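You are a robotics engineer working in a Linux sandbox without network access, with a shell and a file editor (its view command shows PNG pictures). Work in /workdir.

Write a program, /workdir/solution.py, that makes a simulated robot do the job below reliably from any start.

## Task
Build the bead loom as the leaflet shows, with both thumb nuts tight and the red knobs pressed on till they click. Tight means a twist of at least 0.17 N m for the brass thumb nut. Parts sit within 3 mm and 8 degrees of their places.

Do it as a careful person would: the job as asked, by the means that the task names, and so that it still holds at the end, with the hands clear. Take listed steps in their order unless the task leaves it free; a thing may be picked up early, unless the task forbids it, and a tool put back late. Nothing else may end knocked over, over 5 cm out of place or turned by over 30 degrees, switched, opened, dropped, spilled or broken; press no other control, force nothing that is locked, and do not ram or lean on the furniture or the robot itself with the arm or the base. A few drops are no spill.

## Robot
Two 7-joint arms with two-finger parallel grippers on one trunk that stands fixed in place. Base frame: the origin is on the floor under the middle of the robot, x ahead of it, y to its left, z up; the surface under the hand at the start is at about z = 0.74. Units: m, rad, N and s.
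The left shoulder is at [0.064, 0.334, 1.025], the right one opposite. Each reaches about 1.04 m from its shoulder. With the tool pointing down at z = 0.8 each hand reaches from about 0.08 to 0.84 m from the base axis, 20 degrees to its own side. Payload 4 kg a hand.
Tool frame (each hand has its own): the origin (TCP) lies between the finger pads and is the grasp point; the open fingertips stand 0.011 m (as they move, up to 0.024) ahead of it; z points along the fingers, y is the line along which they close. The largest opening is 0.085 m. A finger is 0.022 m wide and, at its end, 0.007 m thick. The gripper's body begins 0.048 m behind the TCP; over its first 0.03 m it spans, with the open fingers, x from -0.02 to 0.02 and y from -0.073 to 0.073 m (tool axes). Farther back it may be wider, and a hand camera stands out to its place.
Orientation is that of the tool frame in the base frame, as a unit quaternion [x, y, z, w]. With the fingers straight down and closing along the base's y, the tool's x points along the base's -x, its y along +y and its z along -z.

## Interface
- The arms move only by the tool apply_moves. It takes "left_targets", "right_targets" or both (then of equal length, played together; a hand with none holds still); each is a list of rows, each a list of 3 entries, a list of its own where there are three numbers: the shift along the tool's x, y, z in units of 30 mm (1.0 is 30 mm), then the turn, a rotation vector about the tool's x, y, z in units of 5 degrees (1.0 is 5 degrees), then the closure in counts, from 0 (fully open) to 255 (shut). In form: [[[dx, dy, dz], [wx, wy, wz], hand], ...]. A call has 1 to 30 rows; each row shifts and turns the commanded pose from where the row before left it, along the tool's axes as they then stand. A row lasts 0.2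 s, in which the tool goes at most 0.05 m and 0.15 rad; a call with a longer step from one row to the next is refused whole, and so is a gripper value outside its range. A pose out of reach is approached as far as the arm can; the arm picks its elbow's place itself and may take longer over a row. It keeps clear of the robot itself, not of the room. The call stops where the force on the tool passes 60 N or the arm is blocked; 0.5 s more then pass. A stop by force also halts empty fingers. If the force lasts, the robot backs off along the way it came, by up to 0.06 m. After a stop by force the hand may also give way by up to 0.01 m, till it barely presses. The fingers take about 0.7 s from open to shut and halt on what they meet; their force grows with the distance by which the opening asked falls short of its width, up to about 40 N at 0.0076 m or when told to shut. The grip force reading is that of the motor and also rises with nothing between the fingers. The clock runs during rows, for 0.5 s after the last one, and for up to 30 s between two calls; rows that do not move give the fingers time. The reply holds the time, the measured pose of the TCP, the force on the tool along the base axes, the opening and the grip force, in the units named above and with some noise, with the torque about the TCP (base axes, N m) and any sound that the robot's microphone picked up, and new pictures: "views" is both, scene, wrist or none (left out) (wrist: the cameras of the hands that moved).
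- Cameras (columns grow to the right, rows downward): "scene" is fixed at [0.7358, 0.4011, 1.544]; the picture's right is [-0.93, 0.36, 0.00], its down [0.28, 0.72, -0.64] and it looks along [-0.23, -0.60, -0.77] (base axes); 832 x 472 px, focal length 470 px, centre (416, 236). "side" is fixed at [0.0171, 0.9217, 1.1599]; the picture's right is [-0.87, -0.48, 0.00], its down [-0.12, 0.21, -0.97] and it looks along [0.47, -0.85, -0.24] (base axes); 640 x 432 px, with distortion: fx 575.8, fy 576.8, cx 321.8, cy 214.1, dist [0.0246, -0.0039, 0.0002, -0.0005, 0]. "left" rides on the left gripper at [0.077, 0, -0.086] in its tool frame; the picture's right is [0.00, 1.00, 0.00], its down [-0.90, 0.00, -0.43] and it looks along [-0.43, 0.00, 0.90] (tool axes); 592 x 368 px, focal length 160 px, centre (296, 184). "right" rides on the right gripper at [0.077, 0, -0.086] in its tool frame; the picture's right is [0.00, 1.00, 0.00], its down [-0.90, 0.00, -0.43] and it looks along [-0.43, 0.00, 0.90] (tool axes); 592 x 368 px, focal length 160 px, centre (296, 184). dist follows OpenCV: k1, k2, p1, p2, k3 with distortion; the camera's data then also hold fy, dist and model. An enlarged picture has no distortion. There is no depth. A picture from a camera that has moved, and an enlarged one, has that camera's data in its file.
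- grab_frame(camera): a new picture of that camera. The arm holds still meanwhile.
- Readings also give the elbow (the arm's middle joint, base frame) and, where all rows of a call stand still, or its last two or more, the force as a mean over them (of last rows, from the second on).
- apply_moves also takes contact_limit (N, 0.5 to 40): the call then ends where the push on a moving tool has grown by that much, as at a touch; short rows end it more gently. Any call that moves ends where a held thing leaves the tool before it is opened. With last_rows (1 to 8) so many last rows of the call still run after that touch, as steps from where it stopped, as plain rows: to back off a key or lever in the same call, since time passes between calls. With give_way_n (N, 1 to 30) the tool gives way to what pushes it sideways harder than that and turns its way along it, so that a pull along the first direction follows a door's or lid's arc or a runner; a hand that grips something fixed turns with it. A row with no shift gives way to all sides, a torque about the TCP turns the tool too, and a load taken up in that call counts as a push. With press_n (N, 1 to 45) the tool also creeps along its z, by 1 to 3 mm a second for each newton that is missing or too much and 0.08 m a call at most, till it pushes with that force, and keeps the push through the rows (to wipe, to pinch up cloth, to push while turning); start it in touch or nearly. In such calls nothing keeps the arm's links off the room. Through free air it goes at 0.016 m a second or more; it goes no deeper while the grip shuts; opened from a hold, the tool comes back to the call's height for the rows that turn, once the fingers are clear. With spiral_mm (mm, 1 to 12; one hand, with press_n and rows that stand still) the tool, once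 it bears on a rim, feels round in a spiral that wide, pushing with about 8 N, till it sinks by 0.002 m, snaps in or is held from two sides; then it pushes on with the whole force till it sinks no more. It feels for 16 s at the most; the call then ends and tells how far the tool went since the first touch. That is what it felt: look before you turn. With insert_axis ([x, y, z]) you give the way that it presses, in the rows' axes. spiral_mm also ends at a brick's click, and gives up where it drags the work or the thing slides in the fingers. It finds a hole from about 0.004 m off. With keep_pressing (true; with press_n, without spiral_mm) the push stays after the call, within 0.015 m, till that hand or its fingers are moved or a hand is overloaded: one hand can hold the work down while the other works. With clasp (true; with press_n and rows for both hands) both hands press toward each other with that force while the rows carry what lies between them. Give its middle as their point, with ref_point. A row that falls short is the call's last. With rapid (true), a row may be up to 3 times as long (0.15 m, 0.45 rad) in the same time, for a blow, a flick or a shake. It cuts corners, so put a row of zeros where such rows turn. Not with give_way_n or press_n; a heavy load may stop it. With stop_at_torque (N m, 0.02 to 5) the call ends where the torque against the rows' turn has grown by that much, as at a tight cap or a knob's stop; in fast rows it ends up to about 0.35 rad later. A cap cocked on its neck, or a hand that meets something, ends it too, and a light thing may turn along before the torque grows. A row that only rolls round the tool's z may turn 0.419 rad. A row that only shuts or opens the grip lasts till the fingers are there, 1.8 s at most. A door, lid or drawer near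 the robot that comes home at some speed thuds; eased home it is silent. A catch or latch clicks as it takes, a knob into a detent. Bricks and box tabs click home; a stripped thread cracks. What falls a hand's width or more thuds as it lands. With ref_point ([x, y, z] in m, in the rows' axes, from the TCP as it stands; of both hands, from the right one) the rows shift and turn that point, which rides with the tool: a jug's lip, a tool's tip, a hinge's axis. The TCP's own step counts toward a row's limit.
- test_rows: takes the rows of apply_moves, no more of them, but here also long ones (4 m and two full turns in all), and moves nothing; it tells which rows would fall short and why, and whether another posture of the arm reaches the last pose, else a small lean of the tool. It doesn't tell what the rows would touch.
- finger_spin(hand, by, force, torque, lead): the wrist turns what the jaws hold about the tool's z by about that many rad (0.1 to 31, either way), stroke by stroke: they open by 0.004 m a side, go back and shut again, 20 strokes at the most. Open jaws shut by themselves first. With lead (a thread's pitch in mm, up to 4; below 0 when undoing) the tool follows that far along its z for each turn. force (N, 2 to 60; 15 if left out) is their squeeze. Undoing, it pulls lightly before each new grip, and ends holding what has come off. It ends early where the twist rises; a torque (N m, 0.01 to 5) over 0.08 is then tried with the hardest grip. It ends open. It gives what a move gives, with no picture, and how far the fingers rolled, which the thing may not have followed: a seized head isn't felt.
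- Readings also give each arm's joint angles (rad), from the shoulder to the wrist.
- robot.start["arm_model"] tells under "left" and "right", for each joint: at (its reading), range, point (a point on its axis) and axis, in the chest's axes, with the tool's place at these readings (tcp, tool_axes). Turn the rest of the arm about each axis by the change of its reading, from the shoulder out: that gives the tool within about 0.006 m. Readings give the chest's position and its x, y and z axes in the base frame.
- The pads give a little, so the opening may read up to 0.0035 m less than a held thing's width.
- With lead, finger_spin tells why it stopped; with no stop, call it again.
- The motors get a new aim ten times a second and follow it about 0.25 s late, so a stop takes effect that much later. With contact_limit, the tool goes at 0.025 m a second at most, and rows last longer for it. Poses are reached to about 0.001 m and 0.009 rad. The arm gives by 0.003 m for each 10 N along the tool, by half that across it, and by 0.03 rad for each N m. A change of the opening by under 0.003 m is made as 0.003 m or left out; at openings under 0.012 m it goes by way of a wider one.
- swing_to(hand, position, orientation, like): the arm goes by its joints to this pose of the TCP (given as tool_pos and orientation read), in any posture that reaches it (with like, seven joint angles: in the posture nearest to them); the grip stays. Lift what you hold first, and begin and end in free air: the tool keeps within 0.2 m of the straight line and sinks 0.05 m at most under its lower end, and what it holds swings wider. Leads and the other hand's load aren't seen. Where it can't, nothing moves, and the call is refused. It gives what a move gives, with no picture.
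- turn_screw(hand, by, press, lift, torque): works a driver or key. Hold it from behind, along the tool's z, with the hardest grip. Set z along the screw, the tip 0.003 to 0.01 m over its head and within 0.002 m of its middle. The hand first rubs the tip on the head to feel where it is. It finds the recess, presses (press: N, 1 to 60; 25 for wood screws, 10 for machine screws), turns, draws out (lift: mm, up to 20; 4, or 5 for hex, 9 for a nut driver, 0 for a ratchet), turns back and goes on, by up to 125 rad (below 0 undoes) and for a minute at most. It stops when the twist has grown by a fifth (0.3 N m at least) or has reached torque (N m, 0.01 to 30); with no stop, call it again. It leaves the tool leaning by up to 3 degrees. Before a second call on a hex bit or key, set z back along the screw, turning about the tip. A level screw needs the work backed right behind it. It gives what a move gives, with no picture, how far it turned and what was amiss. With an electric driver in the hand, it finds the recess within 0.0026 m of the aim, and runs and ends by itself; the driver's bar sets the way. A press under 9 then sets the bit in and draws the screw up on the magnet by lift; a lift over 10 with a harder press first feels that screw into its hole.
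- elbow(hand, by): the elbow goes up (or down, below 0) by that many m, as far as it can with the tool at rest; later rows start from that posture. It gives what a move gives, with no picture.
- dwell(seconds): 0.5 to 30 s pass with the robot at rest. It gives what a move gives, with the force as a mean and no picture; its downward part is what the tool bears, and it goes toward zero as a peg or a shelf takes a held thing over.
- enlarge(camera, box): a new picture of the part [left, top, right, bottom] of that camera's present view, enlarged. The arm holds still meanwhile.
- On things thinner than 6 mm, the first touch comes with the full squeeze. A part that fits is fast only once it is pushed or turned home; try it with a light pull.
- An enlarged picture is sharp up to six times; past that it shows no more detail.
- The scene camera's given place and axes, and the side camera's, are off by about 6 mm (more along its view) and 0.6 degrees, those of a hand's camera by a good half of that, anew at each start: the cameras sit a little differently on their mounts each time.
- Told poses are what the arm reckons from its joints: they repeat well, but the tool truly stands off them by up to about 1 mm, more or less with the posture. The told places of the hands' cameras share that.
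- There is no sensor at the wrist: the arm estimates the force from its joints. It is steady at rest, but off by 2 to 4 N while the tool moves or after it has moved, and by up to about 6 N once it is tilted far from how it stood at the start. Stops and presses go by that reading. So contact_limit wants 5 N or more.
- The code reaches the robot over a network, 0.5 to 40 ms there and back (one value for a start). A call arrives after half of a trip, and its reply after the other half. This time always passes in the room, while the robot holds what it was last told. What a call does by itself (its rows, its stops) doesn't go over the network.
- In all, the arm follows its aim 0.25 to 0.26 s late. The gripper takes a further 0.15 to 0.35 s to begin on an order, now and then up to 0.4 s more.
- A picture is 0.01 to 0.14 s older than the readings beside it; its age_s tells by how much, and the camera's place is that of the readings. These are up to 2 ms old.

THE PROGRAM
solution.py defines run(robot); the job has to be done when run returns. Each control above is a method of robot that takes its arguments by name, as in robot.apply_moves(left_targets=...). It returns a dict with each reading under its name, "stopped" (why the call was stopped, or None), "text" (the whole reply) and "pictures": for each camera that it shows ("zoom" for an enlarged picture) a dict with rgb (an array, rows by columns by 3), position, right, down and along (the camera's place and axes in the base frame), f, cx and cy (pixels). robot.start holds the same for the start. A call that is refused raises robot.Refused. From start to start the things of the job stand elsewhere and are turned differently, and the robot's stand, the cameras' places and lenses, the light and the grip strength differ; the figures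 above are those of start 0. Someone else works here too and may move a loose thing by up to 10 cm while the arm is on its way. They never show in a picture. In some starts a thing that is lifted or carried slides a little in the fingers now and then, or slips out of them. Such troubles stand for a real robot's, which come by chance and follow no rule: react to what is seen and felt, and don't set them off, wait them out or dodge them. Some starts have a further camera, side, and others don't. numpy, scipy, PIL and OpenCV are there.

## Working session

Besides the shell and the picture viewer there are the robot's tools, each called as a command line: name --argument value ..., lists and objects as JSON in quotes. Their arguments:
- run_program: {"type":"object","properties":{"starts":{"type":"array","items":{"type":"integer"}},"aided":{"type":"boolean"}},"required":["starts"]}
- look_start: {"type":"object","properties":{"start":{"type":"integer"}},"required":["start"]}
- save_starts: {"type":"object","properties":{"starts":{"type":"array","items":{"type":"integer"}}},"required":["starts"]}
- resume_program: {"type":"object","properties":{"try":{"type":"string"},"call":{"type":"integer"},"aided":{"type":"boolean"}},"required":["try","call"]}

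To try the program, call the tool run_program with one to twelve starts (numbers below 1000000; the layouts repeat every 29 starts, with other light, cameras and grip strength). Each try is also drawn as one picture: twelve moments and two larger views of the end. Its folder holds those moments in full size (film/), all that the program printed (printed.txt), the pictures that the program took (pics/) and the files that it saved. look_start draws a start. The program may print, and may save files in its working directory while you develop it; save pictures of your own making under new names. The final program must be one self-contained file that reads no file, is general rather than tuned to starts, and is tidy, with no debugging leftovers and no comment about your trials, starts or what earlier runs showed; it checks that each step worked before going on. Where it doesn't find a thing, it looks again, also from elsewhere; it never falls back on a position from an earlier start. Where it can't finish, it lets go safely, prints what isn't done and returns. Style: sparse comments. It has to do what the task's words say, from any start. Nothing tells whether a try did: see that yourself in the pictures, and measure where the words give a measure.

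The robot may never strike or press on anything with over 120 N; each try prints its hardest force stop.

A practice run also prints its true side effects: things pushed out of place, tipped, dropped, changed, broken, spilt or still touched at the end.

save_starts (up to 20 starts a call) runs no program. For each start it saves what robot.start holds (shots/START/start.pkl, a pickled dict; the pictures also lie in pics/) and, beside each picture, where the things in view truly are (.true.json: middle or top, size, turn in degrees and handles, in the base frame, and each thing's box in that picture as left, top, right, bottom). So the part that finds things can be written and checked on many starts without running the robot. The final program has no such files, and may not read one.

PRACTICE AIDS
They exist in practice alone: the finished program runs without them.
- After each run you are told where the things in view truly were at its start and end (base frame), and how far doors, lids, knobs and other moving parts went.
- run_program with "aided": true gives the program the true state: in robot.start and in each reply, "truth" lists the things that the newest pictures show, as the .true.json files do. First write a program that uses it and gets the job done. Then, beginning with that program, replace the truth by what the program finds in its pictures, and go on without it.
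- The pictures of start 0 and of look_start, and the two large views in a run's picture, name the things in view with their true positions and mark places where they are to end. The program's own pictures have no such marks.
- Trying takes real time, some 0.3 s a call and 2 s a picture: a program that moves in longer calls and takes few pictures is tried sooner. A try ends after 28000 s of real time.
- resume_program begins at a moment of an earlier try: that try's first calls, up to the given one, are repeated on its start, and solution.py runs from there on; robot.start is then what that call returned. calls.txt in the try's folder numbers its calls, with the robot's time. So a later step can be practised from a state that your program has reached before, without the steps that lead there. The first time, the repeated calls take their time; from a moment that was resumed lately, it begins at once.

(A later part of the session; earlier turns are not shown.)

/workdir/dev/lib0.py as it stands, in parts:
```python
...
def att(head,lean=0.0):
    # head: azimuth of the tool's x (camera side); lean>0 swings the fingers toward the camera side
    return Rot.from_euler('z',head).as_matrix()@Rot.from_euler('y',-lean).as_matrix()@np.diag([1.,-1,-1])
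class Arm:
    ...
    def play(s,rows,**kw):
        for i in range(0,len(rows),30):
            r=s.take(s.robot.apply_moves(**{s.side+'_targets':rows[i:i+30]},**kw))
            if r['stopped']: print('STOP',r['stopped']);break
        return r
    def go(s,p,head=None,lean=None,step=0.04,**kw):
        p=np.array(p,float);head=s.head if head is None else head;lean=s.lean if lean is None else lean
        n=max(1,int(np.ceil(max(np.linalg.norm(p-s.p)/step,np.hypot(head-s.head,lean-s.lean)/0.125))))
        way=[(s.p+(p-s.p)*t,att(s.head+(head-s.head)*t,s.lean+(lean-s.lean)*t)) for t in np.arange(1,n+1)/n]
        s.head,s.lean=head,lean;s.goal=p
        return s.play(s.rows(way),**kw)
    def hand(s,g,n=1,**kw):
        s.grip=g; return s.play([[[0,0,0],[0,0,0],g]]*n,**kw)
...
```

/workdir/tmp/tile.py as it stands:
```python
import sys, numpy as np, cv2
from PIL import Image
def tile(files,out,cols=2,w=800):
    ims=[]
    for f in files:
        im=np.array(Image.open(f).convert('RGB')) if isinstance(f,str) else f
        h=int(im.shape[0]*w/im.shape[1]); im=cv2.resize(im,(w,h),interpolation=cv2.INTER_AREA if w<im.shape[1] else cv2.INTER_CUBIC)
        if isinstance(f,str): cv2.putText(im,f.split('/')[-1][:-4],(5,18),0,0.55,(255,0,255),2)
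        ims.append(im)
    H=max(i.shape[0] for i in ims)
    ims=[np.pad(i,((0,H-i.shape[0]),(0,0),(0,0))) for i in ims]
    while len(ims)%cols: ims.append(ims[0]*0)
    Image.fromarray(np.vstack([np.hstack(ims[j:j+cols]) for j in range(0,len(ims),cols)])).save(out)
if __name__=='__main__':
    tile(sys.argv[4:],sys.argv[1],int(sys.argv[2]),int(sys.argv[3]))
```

run_program --starts '[0]' --aided true

```text
start 0: the program ran to its end; ended at 48 s after 53 calls; force stops 0; side effects: none; picture: runs/005_start0/film.png
truly, at the start (base frame, m): bolted loom side middle [0.448, -0.181, 0.801], turned -22.0 degrees; plain loom side middle [0.693, -0.151, 0.746], turned -87.0 degrees; oak spacer tube middle [0.607, -0.013, 0.8], turned -80.0 degrees; spring comb middle [0.55, -0.023, 0.8], turned -80.0 degrees; warp roller middle [0.493, -0.033, 0.812], turned -80.0 degrees; black ratchet disc middle [0.685, 0.111, 0.744], turned -73.0 degrees; oak spacer tube middle [0.632, -0.416, 0.8], turned -94.0 degrees; spring comb middle [0.574, -0.412, 0.8], turned -94.0 degrees; warp roller middle [0.516, -0.408, 0.812], turned -94.0 degrees; black ratchet disc middle [0.615, -0.209, 0.744], turned -19.0 degrees; brass thumb nut middle [0.368, 0.098, 0.745], turned 139.0 degrees; red roller knob middle [0.809, 0.093, 0.75], turned 109.0 degrees; brass thumb nut middle [0.615, -0.34, 0.745], turned 101.0 degrees; red roller knob middle [0.509, -0.332, 0.75], turned -153.0 degrees; oak parts rack middle [0.55, -0.023, 0.758], turned -80.0 degrees; gold barrel bead middle [0.554, -0.536, 0.749], turned -110.0 degrees
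truly, at the end (base frame, m): bolted loom side middle [0.448, -0.181, 0.801], turned -22.0 degrees; plain loom side middle [0.693, -0.151, 0.746], turned -87.0 degrees; oak spacer tube middle [0.607, -0.013, 0.8], turned -80.0 degrees; spring comb middle [0.55, -0.023, 0.8], turned -80.0 degrees; warp roller middle [0.493, -0.033, 0.812], turned -80.0 degrees; black ratchet disc middle [0.685, 0.111, 0.744], turned -73.0 degrees; oak spacer tube middle [0.632, -0.416, 0.8], turned -94.0 degrees; spring comb middle [0.574, -0.412, 0.8], turned -94.0 degrees; warp roller middle [0.516, -0.408, 0.812], turned -94.0 degrees; black ratchet disc middle [0.615, -0.209, 0.744], turned -19.0 degrees; brass thumb nut middle [0.368, 0.098, 0.745], turned 139.0 degrees; red roller knob middle [0.809, 0.093, 0.75], turned 109.0 degrees; brass thumb nut middle [0.615, -0.34, 0.745], turned 101.0 degrees; red roller knob middle [0.509, -0.332, 0.75], turned -153.0 degrees; oak parts rack middle [0.55, -0.023, 0.758], turned -80.0 degrees; white pot lid middle [0.397, 0.285, 0.745], turned -90.0 degrees
91 , -0.1973,  0.9888]), 799.9, 295.5, 93.5), (array([ 0.491 , -0.1973,  0.9888]), 799.9, 292.0, 810.0)]
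 t 23.8 p [ 0.437  -0.2094  0.9024] err [ 0.1 -0.5  0.4] rot [-2.  6. -6.] F [ 0.5 -0.2  1.9] T [-0.15  0.15 -0.01] w 0.0852 0.0
[ 0.068  0.408 -0.321  1.88   0.161  0.885  0.719] [0.225, -0.3241, 1.412]
still t 24.7 p [ 0.4369 -0.2093  0.9023] err [ 0.  -0.4  0.3] rot [-2.  6. -3.] F [0.7 0.1 2.1] T [-0.18  0.17 -0.01] w 0.0852 0.0
again t 25.4 p [ 0.4373 -0.2084  0.9024] err [0.4 0.5 0.4] rot [-5. -3. -3.] F [0.2 0.2 1.2] T [-0.18  0.07 -0.02] w 0.0852 0.0
again t 26.1 p [ 0.437  -0.2091  0.9019] err [ 0.1 -0.2 -0.1] rot [4. 5. 4.] F [1.4 0.7 2.2] T [-0.25  0.2   0.06] w 0.0852 0.0
still t 27.1 p [ 0.4371 -0.2092  0.9018] err [ 0.2 -0.3 -0.2] rot [4. 5. 4.] F [1.4 0.7 2.3] T [-0.25  0.19  0.05] w 0.0852 0.0
[ 0.4651 -0.1382  0.9884] [(array([ 0.4651, -0.1382,  0.9885]), 799.9, 634.0, 392.5), (array([ 0.4651, -0.1382,  0.9885]), 799.9, -52.0, 387.5)]
21.357011556625366
0 t 34.6 p [0.3502 0.0012 0.8997] err [ 0.2  1.2 -0.3] rot [-2.  4. -4.] F [ 1.1 -0.2  3.4] T [0.08 0.03 0.06] w 0.0852 0.1
60 t 35.9 p [0.3502 0.0012 0.8997] err [ 0.2  1.2 -0.3] rot [-2.  4. -4.] F [ 0.9 -0.5  3.5] T [0.11 0.01 0.06] w 0.0653 0.2
120 t 37.7 p [0.3502 0.0012 0.8997] err [ 0.2  1.2 -0.3] rot [-2.  4. -4.] F [ 1.  -0.2  3.5] T [0.08 0.01 0.06] w 0.0451 0.0
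160 t 39.0 p [0.3502 0.0012 0.8997] err [ 0.2  1.2 -0.3] rot [-2.  4. -4.] F [ 1.  -0.2  3.6] T [0.07 0.01 0.06] w 0.0319 0.1
200 t 40.4 p [0.3502 0.0012 0.8997] err [ 0.2  1.2 -0.3] rot [-2.  4. -4.] F [ 1.  -0.5  3.4] T [0.12 0.02 0.05] w 0.018 0.0
255 t 41.8 p [0.3502 0.0012 0.8997] err [ 0.2  1.2 -0.3] rot [-2.  4. -4.] F [ 1.2 -0.2  3.5] T [0.07 0.05 0.05] w 0.0 30.3
0.3mm t 44.4 p [0.3503 0.0012 0.8997] err [ 0.3  1.2 -0.3] rot [-2.  4. -4.] F [ 1.  -0.4  3.4] T [0.1  0.02 0.05] w 0.0852 0.1
0.3mm t 45.2 p [0.3502 0.0012 0.8997] err [ 0.2  1.2 -0.3] rot [-2.  4. -4.] F [ 1.  -0.3  3.3] T [0.09 0.03 0.06] w 0.0852 0.0
0.3mm t 45.9 p [0.3512 0.0001 0.8995] err [ 1.2  0.1 -0.5] rot [ 0.  4. -4.] F [1.  0.1 2.9] T [0.02 0.08 0.06] w 0.0852 0.1
-0.3mm t 46.6 p [0.3511 0.0002 0.8996] err [ 1.1  0.2 -0.4] rot [ 0.  4. -4.] F [0.9 0.  3. ] T [0.04 0.06 0.05] w 0.0852 0.1
-0.3mm t 47.3 p [0.3503 0.0015 0.8995] err [ 0.3  1.5 -0.5] rot [-2.  4. -4.] F [0.9 0.4 3.1] T [-0.02  0.05  0.03] w 0.0852 0.2
-0.3mm t 48.1 p [0.3503 0.0014 0.8994] err [ 0.3  1.4 -0.6] rot [-2.  4. -4.] F [0.9 0.2 3.1] T [0.02 0.05 0.03] w 0.0852 0.1
```

```bash
cd /workdir; head -n 18 runs/005_start0/printed.txt | cut -c1-170; ls runs/005_start0/; python3 tmp/tile.py tmp/a.png 4 480 $(ls runs/005_start0/pics/*_zoom.png | head -16)
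```

```text
-3.141592653589793 -3.141592653589793
 t 7.9 p [0.3996 0.4002 1.101 ] err [-0.4  0.2  1. ] rot [ 1. -2.  2.] F [-1.7 -0.5  0.5] T [ 0.29 -0.42 -0.03] w 0.0852 0.1
[ 0.49   0.08   0.771  1.618 -0.058  1.463 -0.716]
 t 10.6 p [ 0.4583 -0.1525  0.9022] err [-0.8  0.6  0.2] rot [-1.  2. -1.] F [-0.9 -0.8  2.6] T [ 0.19 -0.24  0.02] w 0.0852 0.1
[ 0.721  0.476  0.435  1.773 -0.241  0.946 -2.136] [0.2111, -0.205, 1.397]
still t 11.5 p [ 0.459  -0.1528  0.9023] err [-0.1  0.3  0.3] rot [ 2.  1. -1.] F [-0.8 -0.9  2.8] T [ 0.24 -0.2   0.01] w 0.0852 0.1
again t 12.2 p [ 0.459  -0.1527  0.9024] err [-0.1  0.4  0.4] rot [ 2.  1. -1.] F [-0.9 -0.7  2.8] T [ 0.2  -0.21  0.01] w 0.0852 0.0
again t 12.9 p [ 0.4588 -0.1539  0.9013] err [-0.3 -0.8 -0.7] rot [ 2.  1. -1.] F [-0.9 -0.8  3.1] T [ 0.23 -0.15  0.03] w 0.0852 0.0
still t 13.9 p [ 0.4588 -0.1538  0.9014] err [-0.3 -0.7 -0.6] rot [ 2.  1. -1.] F [-1.1 -1.   2.6] T [ 0.26 -0.19  0.03] w 0.0852 0.1
[ 0.4309 -0.2252  0.988 ] [(array([ 0.4309, -0.2252,  0.988 ]), 799.9, -46.5, 383.5), (array([ 0.4309, -0.2252,  0.988 ]), 799.9, 639.0, 385.0)]
 t 17.2 p [ 0.4203 -0.1704  0.9016] err [ 0.2 -0.5 -0.4] rot [-3. -4.  4.] F [1.2 0.4 1.7] T [-0.02  0.21  0.02] w 0.0852 0.0
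[ 0.454  0.375  0.047  1.906 -0.017  0.857 -0.773] [0.2012, -0.2671, 1.4161]
still t 18.1 p [ 0.4206 -0.1702  0.9017] err [ 0.5 -0.3 -0.3] rot [-1. -6.  2.] F [1.2 0.4 1.6] T [-0.02  0.22  0.02] w 0.0852 0.0
again t 18.8 p [ 0.4199 -0.1697  0.9018] err [-0.2  0.2 -0.2] rot [1. 4. 2.] F [ 0.  -0.5  1.5] T [0.09 0.07 0.  ] w 0.0852 0.0
again t 19.6 p [ 0.4199 -0.17    0.9018] err [-0.2 -0.1 -0.2] rot [-3. -6.  2.] F [-0.2  0.1  1.3] T [ 0.    0.06 -0.01] w 0.0852 0.1
still t 20.5 p [ 0.42   -0.1697  0.9019] err [-0.1  0.2 -0.1] rot [-3. -6.  2.] F [-0.2  0.2  1.1] T [-0.02  0.07 -0.02] w 0.0852 0.0
[ 0.491  -0.1973  0.9888] [(array([ 0.491 , -0.1973,  0.9888]), 799.9, 295.5, 93.5), (array([ 0.491 , -0.1973,  0.9888]), 799.9, 292.0, 810.0)]
 t 23.8 p [ 0.437  -0.2094  0.9024] err [ 0.1 -0.5  0.4] rot [-2.  6. -6.] F [ 0.5 -0.2  1.9] T [-0.15  0.15 -0.01] w 0.0852 0.0
calls.txt
d1.pkl
film
film.png
pics
printed.txt
solution.py
```

View /workdir/tmp/a.png

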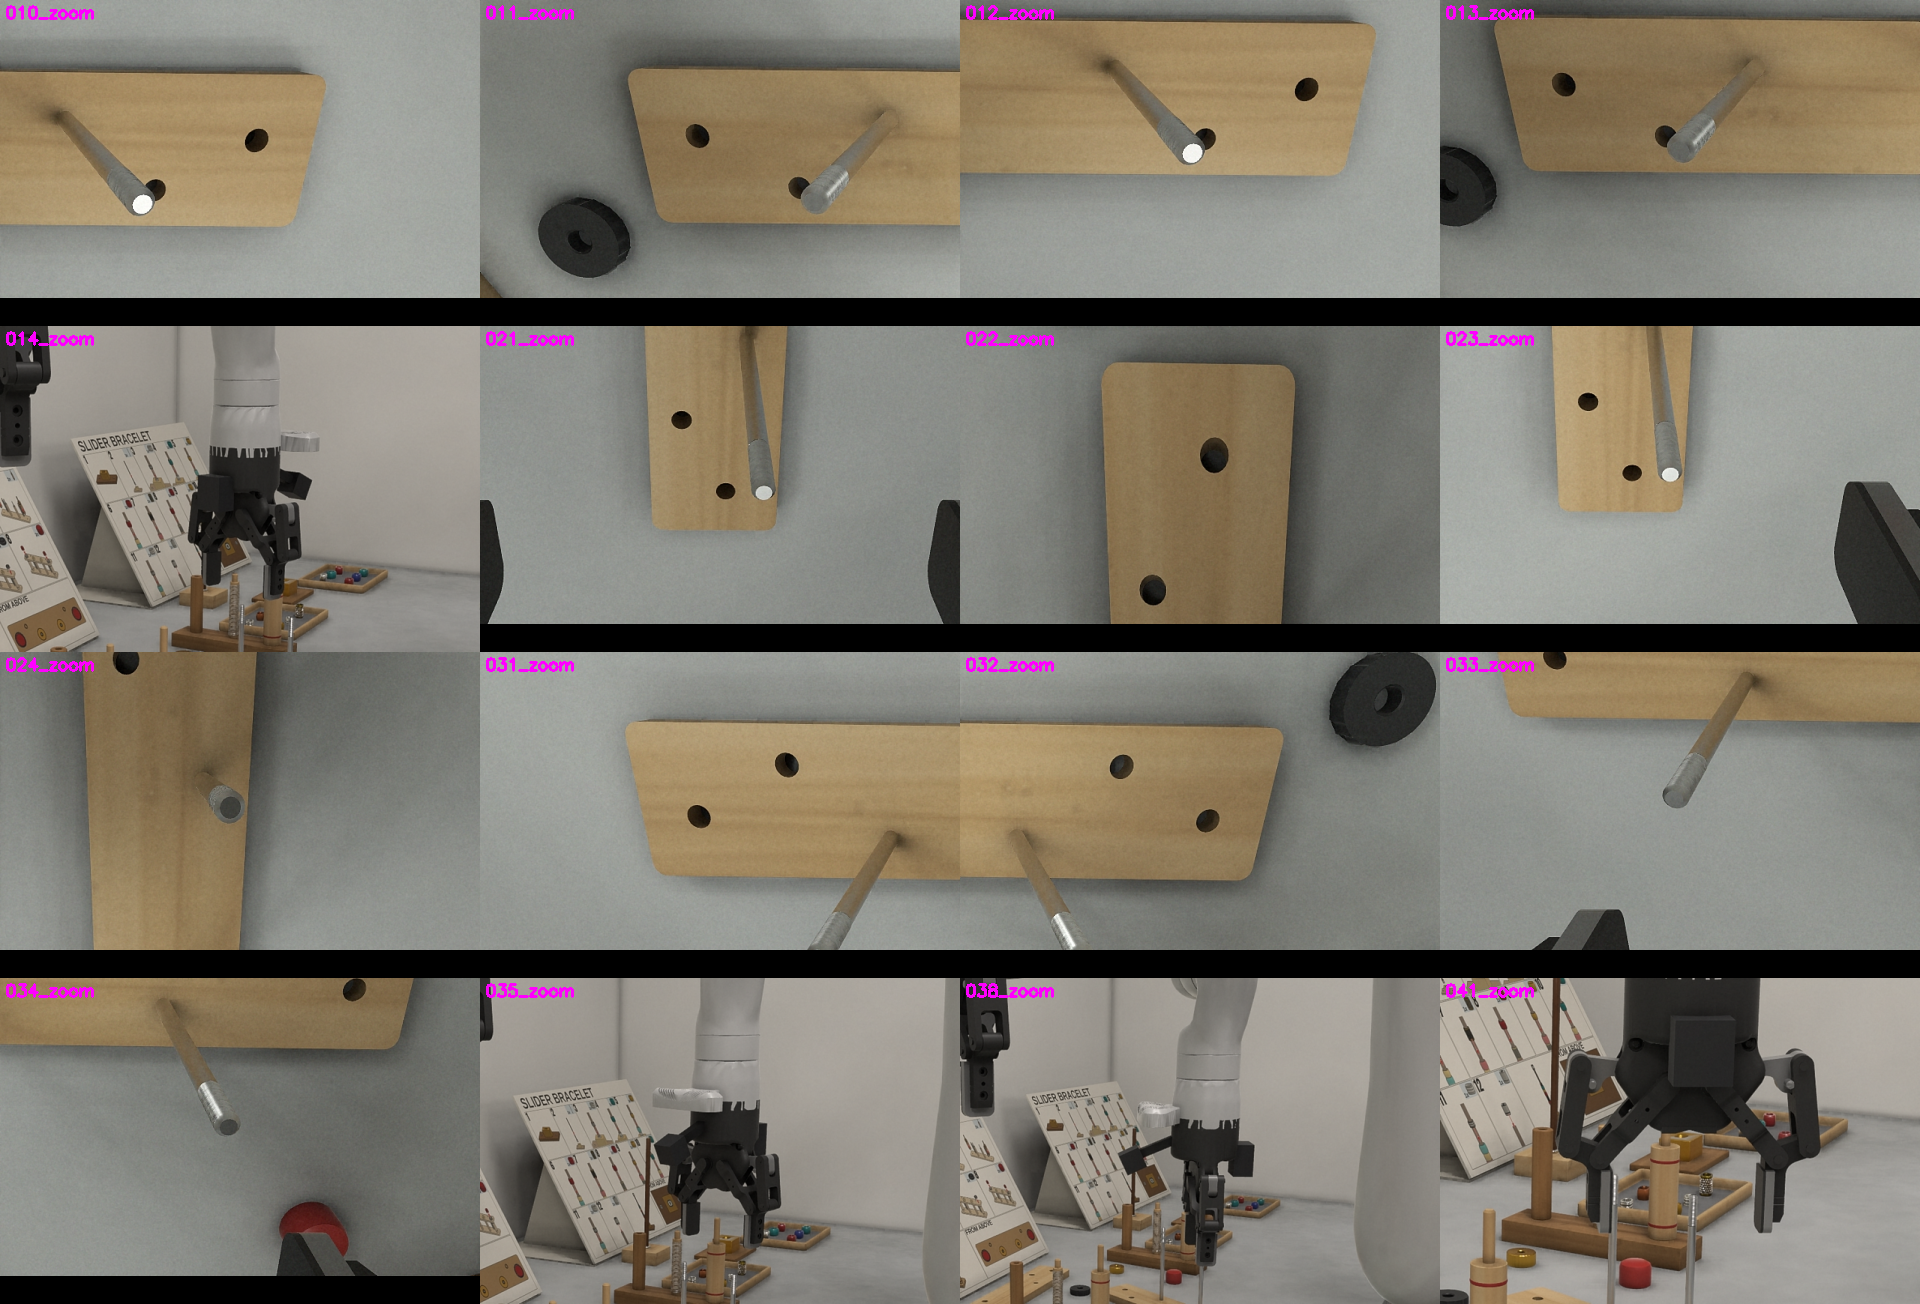

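```bash
cd /workdir; cat dev/lib0.py > solution.py; cat >> solution.py <<'E'
def run(robot):
    A=Arm(robot,'right')
    A.go([0.45,-0.3,0.95],-0.6);A.hand(0,2)
    def step(d,w,tag,**kw):
        R=att(A.head)
        A.play([[(R.T@np.array(d)/30).tolist(),(R.T@np.array(w)/5).tolist(),0]],**kw)
        out.append(f"{tag} {((A.p-A.goal)*1000).round(1)} {np.degrees(Rot.from_matrix(A.R@R.T).as_rotvec()).round(2)} {(A.q*1000).round().astype(int)}")
    out=[]
    for i in range(14): step([0.2,0,0],[0,0,0],'x+')
    for i in range(10): step([-0.2,0,0],[0,0,0],'x-')
    for i in range(10): step([0,0.2,0],[0,0,0],'y+')
    for i in range(12): step([0,0,0],[0,0,0.1],'rz+')
    for i in range(12): step([0,0,0],[0.1,0,0],'rx+')
    for i in range(8): step([0.2,0,0],[0,0,0],'x+cl',contact_limit=10)
    for i in range(8): step([0.2,0,0],[0,0,0],'x+gw',give_way_n=10)
    open('log.txt','w').write('\n'.join(out))
E
```

```text
(no output)
```

run_program --starts '[0]' --aided true

```text
start 0: the program ran to its end; ended at 59 s after 76 calls; force stops 0; side effects: none; picture: runs/006_start0/film.png
truly, at the start (base frame, m): bolted loom side middle [0.448, -0.181, 0.801], turned -22.0 degrees; plain loom side middle [0.693, -0.151, 0.746], turned -87.0 degrees; oak spacer tube middle [0.607, -0.013, 0.8], turned -80.0 degrees; spring comb middle [0.55, -0.023, 0.8], turned -80.0 degrees; warp roller middle [0.493, -0.033, 0.812], turned -80.0 degrees; black ratchet disc middle [0.685, 0.111, 0.744], turned -73.0 degrees; oak spacer tube middle [0.632, -0.416, 0.8], turned -94.0 degrees; spring comb middle [0.574, -0.412, 0.8], turned -94.0 degrees; warp roller middle [0.516, -0.408, 0.812], turned -94.0 degrees; black ratchet disc middle [0.615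, -0.209, 0.744], turned -19.0 degrees; brass thumb nut middle [0.368, 0.098, 0.745], turned 139.0 degrees; red roller knob middle [0.809, 0.093, 0.75], turned 109.0 degrees; brass thumb nut middle [0.615, -0.34, 0.745], turned 101.0 degrees; red roller knob middle [0.509, -0.332, 0.75], turned -153.0 degrees; oak parts rack middle [0.55, -0.023, 0.758], turned -80.0 degrees; gold barrel bead middle [0.554, -0.536, 0.749], turned -110.0 degrees
truly, at the end (base frame, m): bolted loom side middle [0.448, -0.181, 0.801], turned -22.0 degrees; plain loom side middle [0.693, -0.151, 0.746], turned -87.0 degrees; oak spacer tube middle [0.607, -0.013, 0.8], turned -80.0 degrees; spring comb middle [0.55, -0.023, 0.8], turned -80.0 degrees; warp roller middle [0.493, -0.033, 0.812], turned -80.0 degrees; black ratchet disc middle [0.685, 0.111, 0.744], turned -73.0 degrees; oak spacer tube middle [0.632, -0.416, 0.8], turned -94.0 degrees; spring comb middle [0.574, -0.412, 0.8], turned -94.0 degrees; warp roller middle [0.516, -0.408, 0.812], turned -94.0 degrees; black ratchet disc middle [0.615, -0.209, 0.744], turned -19.0 degrees; brass thumb nut middle [0.368, 0.098, 0.745], turned 139.0 degrees; red roller knob middle [0.809, 0.093, 0.75], turned 109.0 degrees; brass thumb nut middle [0.615, -0.34, 0.745], turned 101.0 degrees; red roller knob middle [0.509, -0.332, 0.75], turned -153.0 degrees; oak parts rack middle [0.574, -0.412, 0.758], turned -94.0 degrees; oak parts rack middle [0.55, -0.023, 0.758], turned -80.0 degrees
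```

```bash
cd /workdir; cat runs/006*/log.txt | tr -s ' '
```

```text
x+ [ 0.4 -0.4 -0.1] [-0.11 0.03 0.08] [ 272 304 255 1834 -87 1016 -581]
x+ [ 0.4 -0.4 -0.2] [-0.11 0.03 0.08] [ 272 304 255 1834 -87 1016 -581]
x+ [ 0.4 -0.4 -0.1] [-0.11 0.03 0.08] [ 272 304 255 1834 -87 1016 -581]
x+ [ 2. 0.5 -0.1] [-0.11 0.03 0.08] [ 272 307 255 1831 -87 1018 -581]
x+ [ 1.8 0.5 -0.1] [-0.11 0.03 0.08] [ 272 305 255 1831 -87 1018 -581]
x+ [1.8 0.5 0. ] [-0.11 0.03 0.08] [ 272 305 255 1831 -87 1018 -581]
x+ [1.8 0.5 0. ] [-0.11 0.03 0.08] [ 272 305 255 1831 -87 1018 -581]
x+ [1.8 0.5 0. ] [-0.11 0.03 0.08] [ 272 305 255 1831 -87 1018 -581]
x+ [ 2.5 -0.2 0.1] [-0.11 0.03 0.08] [ 271 309 255 1827 -87 1018 -579]
x+ [ 2.5 -0.1 0. ] [-0.11 0.03 0.08] [ 271 307 255 1827 -87 1018 -579]
x+ [ 2.5 -0.1 0.1] [-0.11 0.03 0.08] [ 271 307 255 1827 -87 1018 -579]
x+ [ 2.5 -0.1 0.1] [-0.11 0.03 0.08] [ 271 307 255 1827 -87 1018 -579]
x+ [ 2.5 -0.1 0.1] [-0.11 0.03 0.08] [ 271 307 255 1827 -87 1018 -579]
x+ [ 3.6 -0.4 0. ] [-0.11 0.03 0.08] [ 271 311 255 1826 -89 1019 -578]
x- [ 3.6 -0.4 0.1] [-0.11 0.03 0.08] [ 271 311 255 1826 -89 1019 -578]
x- [ 2.5 -0.2 0. ] [-0.11 0.03 0.08] [ 271 307 255 1827 -87 1018 -579]
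x- [ 2.6 -0.2 0. ] [-0.11 0.03 0.08] [ 271 307 255 1827 -87 1018 -579]
x- [ 2.6 -0.2 0. ] [-0.11 0.03 0.08] [ 271 307 255 1827 -87 1018 -579]
x- [ 2.6 -0.2 0. ] [-0.11 0.03 0.08] [ 271 307 255 1827 -87 1018 -579]
x- [ 2.6 -0.2 0. ] [-0.11 0.03 0.08] [ 271 307 255 1827 -87 1018 -579]
x- [1.7 0.4 0. ] [-0.11 0.03 0.08] [ 272 305 255 1831 -87 1018 -581]
x- [1.8 0.3 0. ] [-0.11 0.03 0.08] [ 272 305 255 1831 -87 1018 -581]
x- [1.7 0.4 0. ] [-0.11 0.03 0.08] [ 272 305 255 1831 -87 1018 -581]
x- [1.8 0.4 0. ] [-0.11 0.03 0.08] [ 272 305 255 1831 -87 1018 -581]
y+ [1.8 0.4 0. ] [-0.11 0.03 0.08] [ 272 305 255 1831 -87 1018 -581]
y+ [1.7 0.4 0. ] [-0.11 0.03 0.08] [ 272 305 255 1831 -87 1018 -581]
y+ [1.8 0.4 0. ] [-0.11 0.03 0.08] [ 272 305 255 1831 -87 1018 -581]
y+ [1.2 1. 0.1] [-0.11 0.03 0.08] [ 274 305 255 1833 -87 1016 -583]
y+ [1.5 0.5 0. ] [-0.11 0.03 0.08] [ 274 305 255 1831 -87 1018 -583]
y+ [ 1.7 1.7 -0.1] [-0.11 0.03 0.08] [ 276 307 255 1829 -87 1018 -585]
y+ [ 1.7 1.6 -0.2] [-0.11 0.03 0.08] [ 276 307 255 1831 -87 1018 -585]
y+ [ 1.7 1.6 -0.1] [-0.11 0.03 0.08] [ 276 307 255 1831 -87 1018 -585]
y+ [ 1.7 1.6 -0.1] [-0.11 0.03 0.08] [ 276 307 255 1831 -87 1018 -585]
y+ [ 1.7 1.6 -0.1] [-0.11 0.03 0.08] [ 276 307 255 1831 -87 1018 -585]
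rz+ [ 1.7 1.6 -0.1] [-0.11 0.03 0.08] [ 276 307 255 1831 -87 1018 -585]
rz+ [ 1.7 1.6 -0.1] [-0.11 0.03 0.08] [ 276 307 255 1831 -87 1018 -585]
rz+ [ 1.7 1.6 -0.1] [-0.11 0.03 0.08] [ 276 307 255 1831 -87 1018 -585]
rz+ [ 1.7 1.6 -0.1] [-0.11 0.03 0.08] [ 276 307 255 1831 -87 1018 -585]
rz+ [ 1.3 2.2 -0.1] [-0.11 0.03 0.55] [ 276 305 251 1831 -86 1016 -579]
rz+ [ 1.4 2.1 -0.3] [-0.11 0.03 0.55] [ 274 307 251 1831 -86 1016 -578]
rz+ [ 1.4 2.1 -0.2] [-0.11 0.03 0.55] [ 274 307 251 1831 -86 1016 -578]
rz+ [ 1.4 2.1 -0.2] [-0.11 0.03 0.55] [ 274 305 251 1831 -86 1016 -578]
rz+ [ 1.4 2.1 -0.2] [-0.11 0.03 0.55] [ 274 305 251 1831 -86 1016 -578]
rz+ [ 1.4 2. -0.2] [-0.11 0.03 1.13] [ 272 305 250 1831 -86 1016 -571]
rz+ [ 1.4 2.1 -0.2] [-0.11 0.03 1.13] [ 274 305 250 1831 -86 1016 -571]
rz+ [ 1.4 2.1 -0.2] [-0.11 0.03 1.13] [ 274 305 250 1831 -86 1016 -571]
rx+ [ 1.4 2.1 -0.2] [-0.11 0.03 1.13] [ 274 305 250 1831 -86 1016 -571]
rx+ [ 1.4 2.1 -0.2] [-0.11 0.03 1.13] [ 274 305 250 1831 -86 1016 -571]
rx+ [ 1.3 2. -0.2] [ 0.33 -0.1 1.13] [ 265 304 250 1834 -94 1012 -560]
rx+ [ 1.4 2. -0.2] [ 0.33 -0.1 1.13] [ 267 304 250 1834 -94 1012 -560]
rx+ [ 1.4 2. -0.2] [ 0.33 -0.1 1.13] [ 267 304 250 1834 -94 1012 -560]
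rx+ [ 1.4 2. -0.2] [ 0.33 -0.1 1.13] [ 267 304 250 1834 -94 1012 -560]
rx+ [ 1.4 2. -0.2] [ 0.33 -0.1 1.13] [ 267 304 250 1834 -94 1012 -560]
rx+ [ 1.6 2.5 -0.2] [0.76 0.13 1.02] [ 258 305 246 1831 -103 1018 -550]
rx+ [1.6 2.4 0.1] [0.76 0.13 1.02] [ 260 304 248 1833 -103 1016 -550]
rx+ [1.6 2.4 0.1] [0.76 0.13 1.02] [ 260 304 248 1833 -103 1016 -550]
rx+ [1.6 2.4 0. ] [0.76 0.13 1.02] [ 260 305 248 1833 -103 1016 -550]
rx+ [1.5 2.2 0. ] [ 1.27 -0.15 1.02] [ 253 302 246 1836 -110 1012 -539]
x+cl [1.6 2.3 0.1] [ 1.27 -0.15 1.02] [ 253 302 246 1836 -110 1012 -539]
x+cl [1.5 2.3 0. ] [ 1.27 -0.15 1.02] [ 253 302 246 1836 -110 1012 -539]
x+cl [2.3 1.8 0.1] [ 1.27 -0.15 1.02] [ 251 304 246 1833 -112 1014 -538]
x+cl [2.3 1.8 0. ] [ 1.27 -0.15 1.02] [ 251 304 246 1833 -112 1014 -538]
x+cl [2.3 1.8 0.1] [ 1.27 -0.15 1.02] [ 251 304 246 1833 -112 1014 -538]
x+cl [2.3 1.8 0.1] [ 1.27 -0.15 1.02] [ 251 304 246 1833 -112 1014 -538]
x+cl [2.3 1.8 0.1] [ 1.27 -0.15 1.02] [ 251 304 246 1833 -112 1014 -538]
x+cl [3.8 2.5 0. ] [ 1.27 -0.15 1.02] [ 251 307 246 1829 -112 1016 -539]
x+gw [3.8 2.4 0.1] [ 1.27 -0.15 1.02] [ 251 307 246 1829 -112 1014 -539]
x+gw [3.8 2.4 0.1] [ 1.27 -0.15 1.02] [ 251 307 246 1829 -112 1014 -539]
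x+gw [3.8 2.5 0. ] [ 1.27 -0.15 1.02] [ 251 307 246 1829 -112 1014 -539]
x+gw [3.7 2.4 0. ] [ 1.27 -0.15 1.02] [ 251 307 246 1829 -112 1014 -539]
x+gw [4.7 2. 0. ] [ 1.27 -0.15 1.02] [ 250 309 246 1826 -112 1016 -538]
x+gw [4.7 2.1 0. ] [ 1.27 -0.15 1.02] [ 250 309 246 1826 -112 1016 -538]
x+gw [4.7 2.1 0.1] [ 1.27 -0.15 1.02] [ 250 309 246 1826 -112 1016 -538]
x+gw [4.7 2.1 0.1] [ 1.27 -0.15 1.02] [ 250 309 246 1826 -112 1016 -538]
```

```bash
cd /workdir; cat dev/lib0.py > solution.py; cat >> solution.py <<'E'
def run(robot):
    A=Arm(robot,'right')
    out={}
    for head,lean in ((0,0),(-0.785,0),(-0.3,0.4)):
        A.go([0.55,-0.3,0.95],head,lean);A.hand(0,2)
        R=att(A.head,lean);c=np.zeros(3);o=[]
        for d,n in (([0.2,0,0],40),([0,0.2,0],40),([-0.2,-0.2,0],40),([0,0,-0.3],30)):
            for i in range(n):
                A.play([[(R.T@np.array(d)/30).tolist(),[0,0,0],0]]);c=c+d
                o.append(np.r_[c,(A.p-A.goal)*1000,np.degrees(Rot.from_matrix(A.R@R.T).as_rotvec()),A.q])
        out[head]=np.array(o)
    pickle.dump(out,open('q.pkl','wb'))
E
```

```text
(no output)
```

run_program --starts '[4]' --aided true

```text
start 4: the program ran to its end; ended at 332 s after 456 calls; force stops 0; side effects: none; picture: runs/007_start4/film.png
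truly, at the start (base frame, m): bolted loom side middle [0.495, -0.281, 0.801], turned 80.0 degrees; plain loom side middle [0.731, -0.224, 0.746], turned -88.0 degrees; oak spacer tube middle [0.683, -0.006, 0.8], turned -98.0 degrees; spring comb middle [0.626, 0.001, 0.8], turned -98.0 degrees; warp roller middle [0.568, 0.009, 0.812], turned -98.0 degrees; black ratchet disc middle [0.6, 0.097, 0.744], turned 51.0 degrees; oak spacer tube middle [0.67, -0.46, 0.8], turned -87.0 degrees; spring comb middle [0.612, -0.463, 0.8], turned -87.0 degrees; warp roller middle [0.554, -0.466, 0.812], turned -87.0 degrees; black ratchet disc middle [0.91, -0.476, 0.744], turned -115.0 degrees; brass thumb nut middle [0.746, -0.018, 0.745], turned 148.0 degrees; red roller knob middle [0.878, 0.107, 0.75], turned 119.0 degrees; brass thumb nut middle [0.611, -0.285, 0.745], turned -164.0 degrees; red roller knob middle [0.766, -0.397, 0.75], turned 174.0 degrees; oak parts rack middle [0.612, -0.463, 0.758], turned -87.0 degrees; gold barrel bead middle [0.604, -0.586, 0.749], turned -110.0 degrees
truly, at the end (base frame, m): bolted loom side middle [0.495, -0.281, 0.801], turned 80.0 degrees; plain loom side middle [0.731, -0.224, 0.746], turned -88.0 degrees; oak spacer tube middle [0.683, -0.006, 0.8], turned -98.0 degrees; spring comb middle [0.626, 0.001, 0.8], turned -98.0 degrees; warp roller middle [0.568, 0.009, 0.812], turned -98.0 degrees; black ratchet disc middle [0.6, 0.097, 0.744], turned 51.0 degrees; oak spacer tube middle [0.67, -0.46, 0.8], turned -87.0 degrees; spring comb middle [0.612, -0.463, 0.8], turned -87.0 degrees; warp roller middle [0.554, -0.466, 0.812], turned -87.0 degrees; black ratchet disc middle [0.91, -0.476, 0.744], turned -115.0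 degrees; brass thumb nut middle [0.746, -0.018, 0.745], turned 148.0 degrees; red roller knob middle [0.878, 0.107, 0.75], turned 119.0 degrees; brass thumb nut middle [0.611, -0.285, 0.745], turned -164.0 degrees; red roller knob middle [0.766, -0.397, 0.75], turned 174.0 degrees; oak parts rack middle [0.612, -0.463, 0.758], turned -87.0 degrees; teal cord reel middle [0.537, 0.37, 0.757], turned -90.0 degrees
```

```bash
cd /workdir; python3 - <<'E'
import pickle,glob,numpy as np,cv2
d=pickle.load(open(glob.glob('runs/007*/q.pkl')[0],'rb'))
ims=[]
for h,o in d.items():
    im=np.full((800,550,3),255,np.uint8)
    P=lambda x,y:(int(60+x*48),int(480-y*48))
    for k in range(-1,10): cv2.line(im,P(k,-1),P(k,9),(225,)*3);cv2.line(im,P(-1,k),P(9,k),(225,)*3)
    for i,r in enumerate(o[:120]):
        cv2.line(im,P(*r[:2]),P(*r[3:5]),(180,180,255));cv2.circle(im,P(*r[3:5]),3,(0,0,0),-1)
    for k,col in enumerate(((0,0,255),(0,160,0),(255,0,0))):
        cv2.polylines(im,[np.array([(10+i*3.5,660-80*(r[3+k]-r[k])) for i,r in enumerate(o)],int)],False,col)
    for k in (-1,0,1): cv2.line(im,(0,660-80*k),(550,660-80*k),(200,)*3)
    ims.append(im);print((o[:,3:6]-o[:,:3]).std(0),o[:,6:9].std(0))
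cv2.imwrite('tmp/a.png',np.hstack(ims))
E
```

```text
[0.3197784  0.32338556 0.20478281] [2.41699169e-02 1.60427612e-02 7.66915998e-08]
[0.77697104 1.34324714 0.2064515 ] [9.83975249e-06 4.07346411e-06 8.62877227e-03]
[0.47965914 0.6105371  0.79344789] [0.00403869 0.0006147  0.01992176]
```

View /workdir/tmp/a.png

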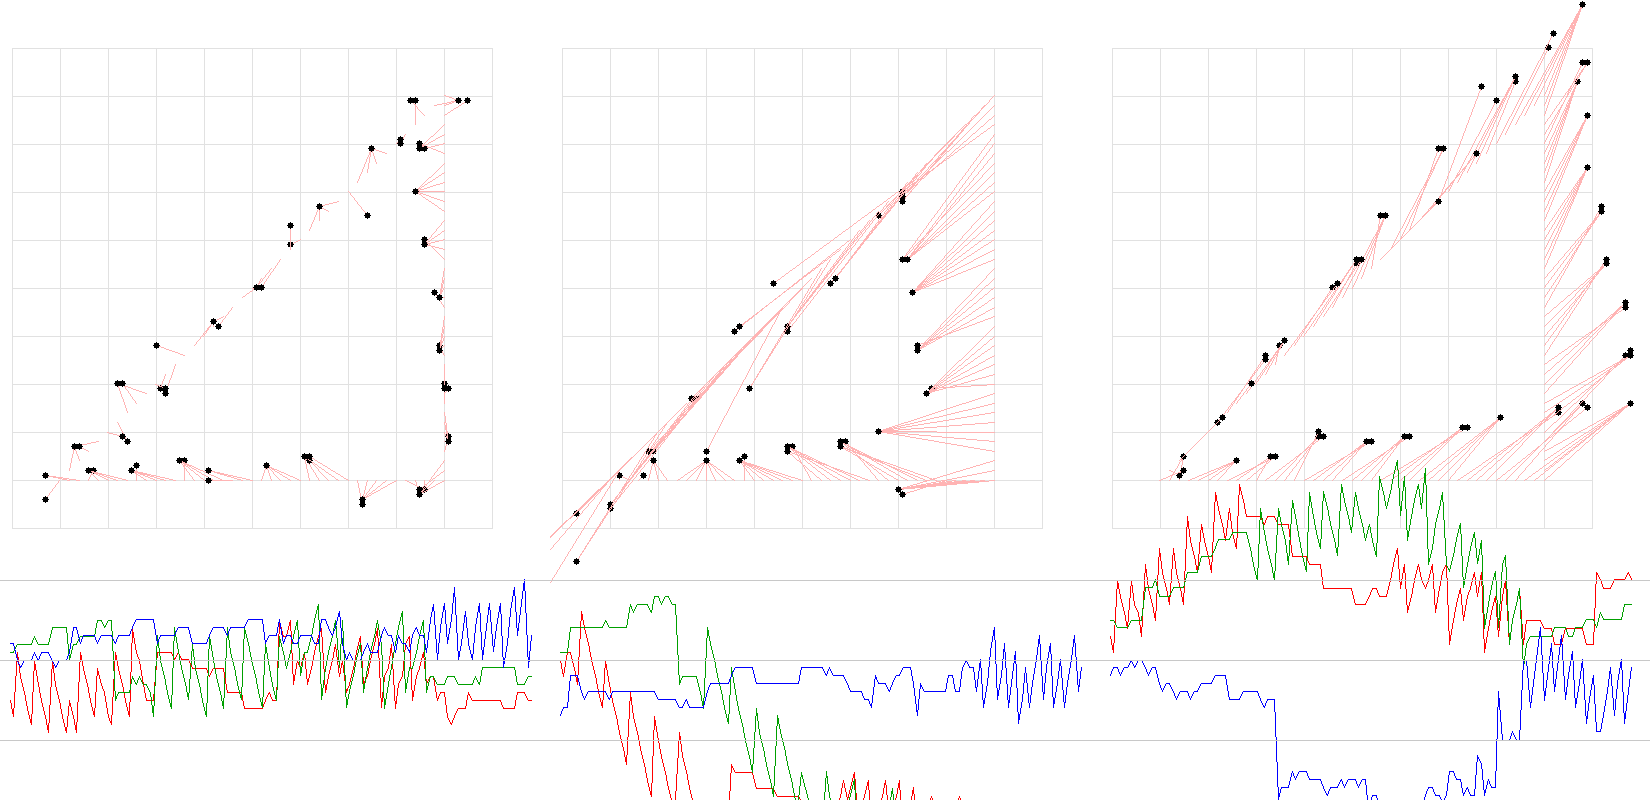

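```bash
cd /workdir
cat > tmp/geo.py <<'E'
import pickle,numpy as np,cv2
from scipy.spatial.transform import Rotation as Rot
from scipy.optimize import least_squares
from scipy import ndimage as ni
np.set_printoptions(suppress=True,linewidth=200,precision=3)
D,S=pickle.load(open('runs/005_start0/d1.pkl','rb'))
def cam(c,m):
    R=np.array([c['right'],c['down'],c['along']]).T
    return R@Rot.from_rotvec(m[3:6]/1000).as_matrix(),c['position']+R@m[:3]/1000
def proj(c,m,P):
    R,t=cam(c,m);d=(P-t)@R
    return d[:,:2]/d[:,2:]*c['f']*(1+m[6]/1000)+[c['cx']-.5,c['cy']-.5]
ang=np.linspace(0,2*np.pi,48,endpoint=False);U=np.c_[np.cos(ang),np.sin(ang),0*ang]
def model(x):
    bx,by,bz,yaw,xr,yr,xc,yc,r,r2,L,W=x[7:19]
    R=Rot.from_euler('z',yaw,degrees=True).as_matrix();P=[];N=[]
    for s in(-1,1):
        for hx,hy,rr in((xr,yr,r),(xc,yc,r2)): P.append(U*rr+[s*hx,hy,0]);N.append(U)
        t=np.linspace(-120,120,60);P.append(np.c_[t,0*t+s*W,0*t]);N.append(np.tile([0,s,0],(60,1)))
        t=np.linspace(-20,20,20);P.append(np.c_[0*t+s*L,t,0*t]);N.append(np.tile([s,0,0],(20,1)))
    return (np.vstack(P)@R.T+[bx,by,bz])/1000,np.vstack(N)@R.T
x=np.array([0,0,0,0,0,0,0,448,-181,752,-22,108,0,74,15,4.3,4.3,130,28.])
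shots=[z for d in D for z in d[4][:2]]
obs=[]
for c in shots:
    g=c['rgb'].astype(float).mean(2);lab,n=ni.label(g<60);cs=[]
    for i in range(1,n+1):
        yy,xx=np.nonzero(lab==i)
        if 250<len(xx)<1800: cs.append((xx.mean(),yy.mean()))
    P,N=model(x)
    for o in (0,48,176,224):
        u=proj(c,x,P[o:o+48]).mean(0);d=np.linalg.norm(np.array(cs)-u,axis=1)
        if d.min()<40: obs.append((c,o,cs[d.argmin()]))
x0=x.copy();sig=np.array([3,3,3,6,6,6,.001,9,9,.001,9,5,.001,5,5,.001,.001,.001,.001])
x=least_squares(lambda x:np.r_[np.concatenate([proj(c,x,model(x)[0][o:o+48]).mean(0)-u for c,o,u in obs]),(x-x0)/sig],x,loss='soft_l1').x
print(len(obs),x)
sig=np.array([3,3,3,6,6,6,.001,9,9,.001,9,5,5,5,5,1,1,.001,1])
for rng in (4,3,2):
    obs=[]
    for c in shots:
        P,N=model(x);u=proj(c,x,P);T=np.cross(N,[0,0,1]);t=proj(c,x,P+T*1e-4)-u;t/=np.linalg.norm(t,axis=1)[:,None];n=np.c_[t[:,1],-t[:,0]]
        s=np.arange(-rng,rng+.01,.25);im=cv2.GaussianBlur(c['rgb'].astype(np.float32),(0,0),.8)
        def samp(o):
            q=u[:,None]+n[:,None]*(s+o)[None,:,None]
            return np.stack([ni.map_coordinates(im[...,k],[q[...,1],q[...,0]],order=3) for k in range(3)],-1)
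        g=np.linalg.norm(samp(.5)-samp(-.5),axis=2);k=g.argmax(1)
        ok=(u[:,0]>8)&(u[:,0]<584)&(u[:,1]>8)&(u[:,1]<360)&(k>0)&(k<len(s)-1)&(g.max(1)>8)
        obs.append((c,ok,(u+n*s[k][:,None])[ok],n[ok]))
    f=lambda x:np.r_[np.concatenate([((proj(c,x,model(x)[0][ok])-e)*n).sum(1) for c,ok,e,n in obs]),(x-x0)/sig]
    r=least_squares(f,x,loss='soft_l1',f_scale=.5);x=r.x;print(x,np.median(abs(r.fun)))
    print([np.median(abs(((proj(c,x,model(x)[0][ok])-e)*n).sum(1))).round(2) for c,ok,e,n in obs])
np.save('tmp/x.npy',x)
ims=[]
R=Rot.from_euler('z',x[10],degrees=True).as_matrix()
for d in D:
  for c,sx in zip(d[4][2:],(-1,1)):
    im=cv2.resize(c['rgb'],None,fx=5,fy=5,interpolation=cv2.INTER_CUBIC)
    for rr,z in((2,110),(3,109)):
        u=(proj(c,x,((U*rr+[sx*38,-12,z])@R.T+x[7:10])/1000)+.5)*5
        for q in u[::2]: cv2.circle(im,tuple(q.astype(int)),1,(255,0,0),-1)
    a,b=u.mean(0).astype(int);ims.append(im[b-130:b+130,a-130:a+130])
cv2.imwrite('tmp/a.png',np.hstack(ims)[...,::-1])
# hand views with grid
ims=[]
for (p,R,c),ax in ((S[0],0),(S[1],1),(S[3],1),(S[5],1)):
    a,z=np.meshgrid(np.arange(-110,110,.5),np.arange(-220,40,.5))
    P=p+a.reshape(-1,1)*R[:,ax]/1000+z.reshape(-1,1)*R[:,2]/1000
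    u=proj(c,np.zeros(7),P).reshape(*a.shape,2).astype(np.float32)
    im=cv2.remap((255*(c['rgb']/255)**.6).astype(np.uint8),u[...,0],u[...,1],1)
    im[::40]=(0,255,0);im[:,20::40]=(0,255,0);im[440]=(255,0,0);im[:,220]=(255,0,0);ims.append(im)
cv2.imwrite('tmp/b.png',np.hstack(ims)[...,::-1])
E
python3 tmp/geo.py
```

```text
12 [   2.242   -0.959   -0.673    0.071   -2.087   -1.535    0.     445.554 -185.48   752.     -22.359  106.488   -0.      72.473   18.355    4.3      4.3    130.      28.   ]
[   2.324   -2.05     0.751   -2.437   -2.309   -2.572   -0.     445.637 -185.343  752.     -22.316  105.782   -0.142   71.867   18.28     4.12     4.097  130.      27.876] 0.22480098283441607
[np.float64(0.11), np.float64(0.35), np.float64(0.32), np.float64(0.19), np.float64(0.37), np.float64(0.11)]
[   2.327   -2.012    0.702   -2.315   -2.333   -2.52    -0.     445.615 -185.406  752.     -22.321  105.808   -0.07    71.884   18.355    4.126    4.107  130.      27.861] 0.23895464973877134
[np.float64(0.05), np.float64(0.29), np.float64(0.26), np.float64(0.2), np.float64(0.29), np.float64(0.04)]
[   2.273   -2.031    0.64    -2.448   -2.177   -2.342   -0.     445.677 -185.254  752.     -22.328  105.831   -0.234   71.898   18.199    4.125    4.107  130.      28.016] 0.24606888515285089
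[np.float64(0.02), np.float64(0.27), np.float64(0.27), np.float64(0.24), np.float64(0.26), np.float64(0.02)]
```

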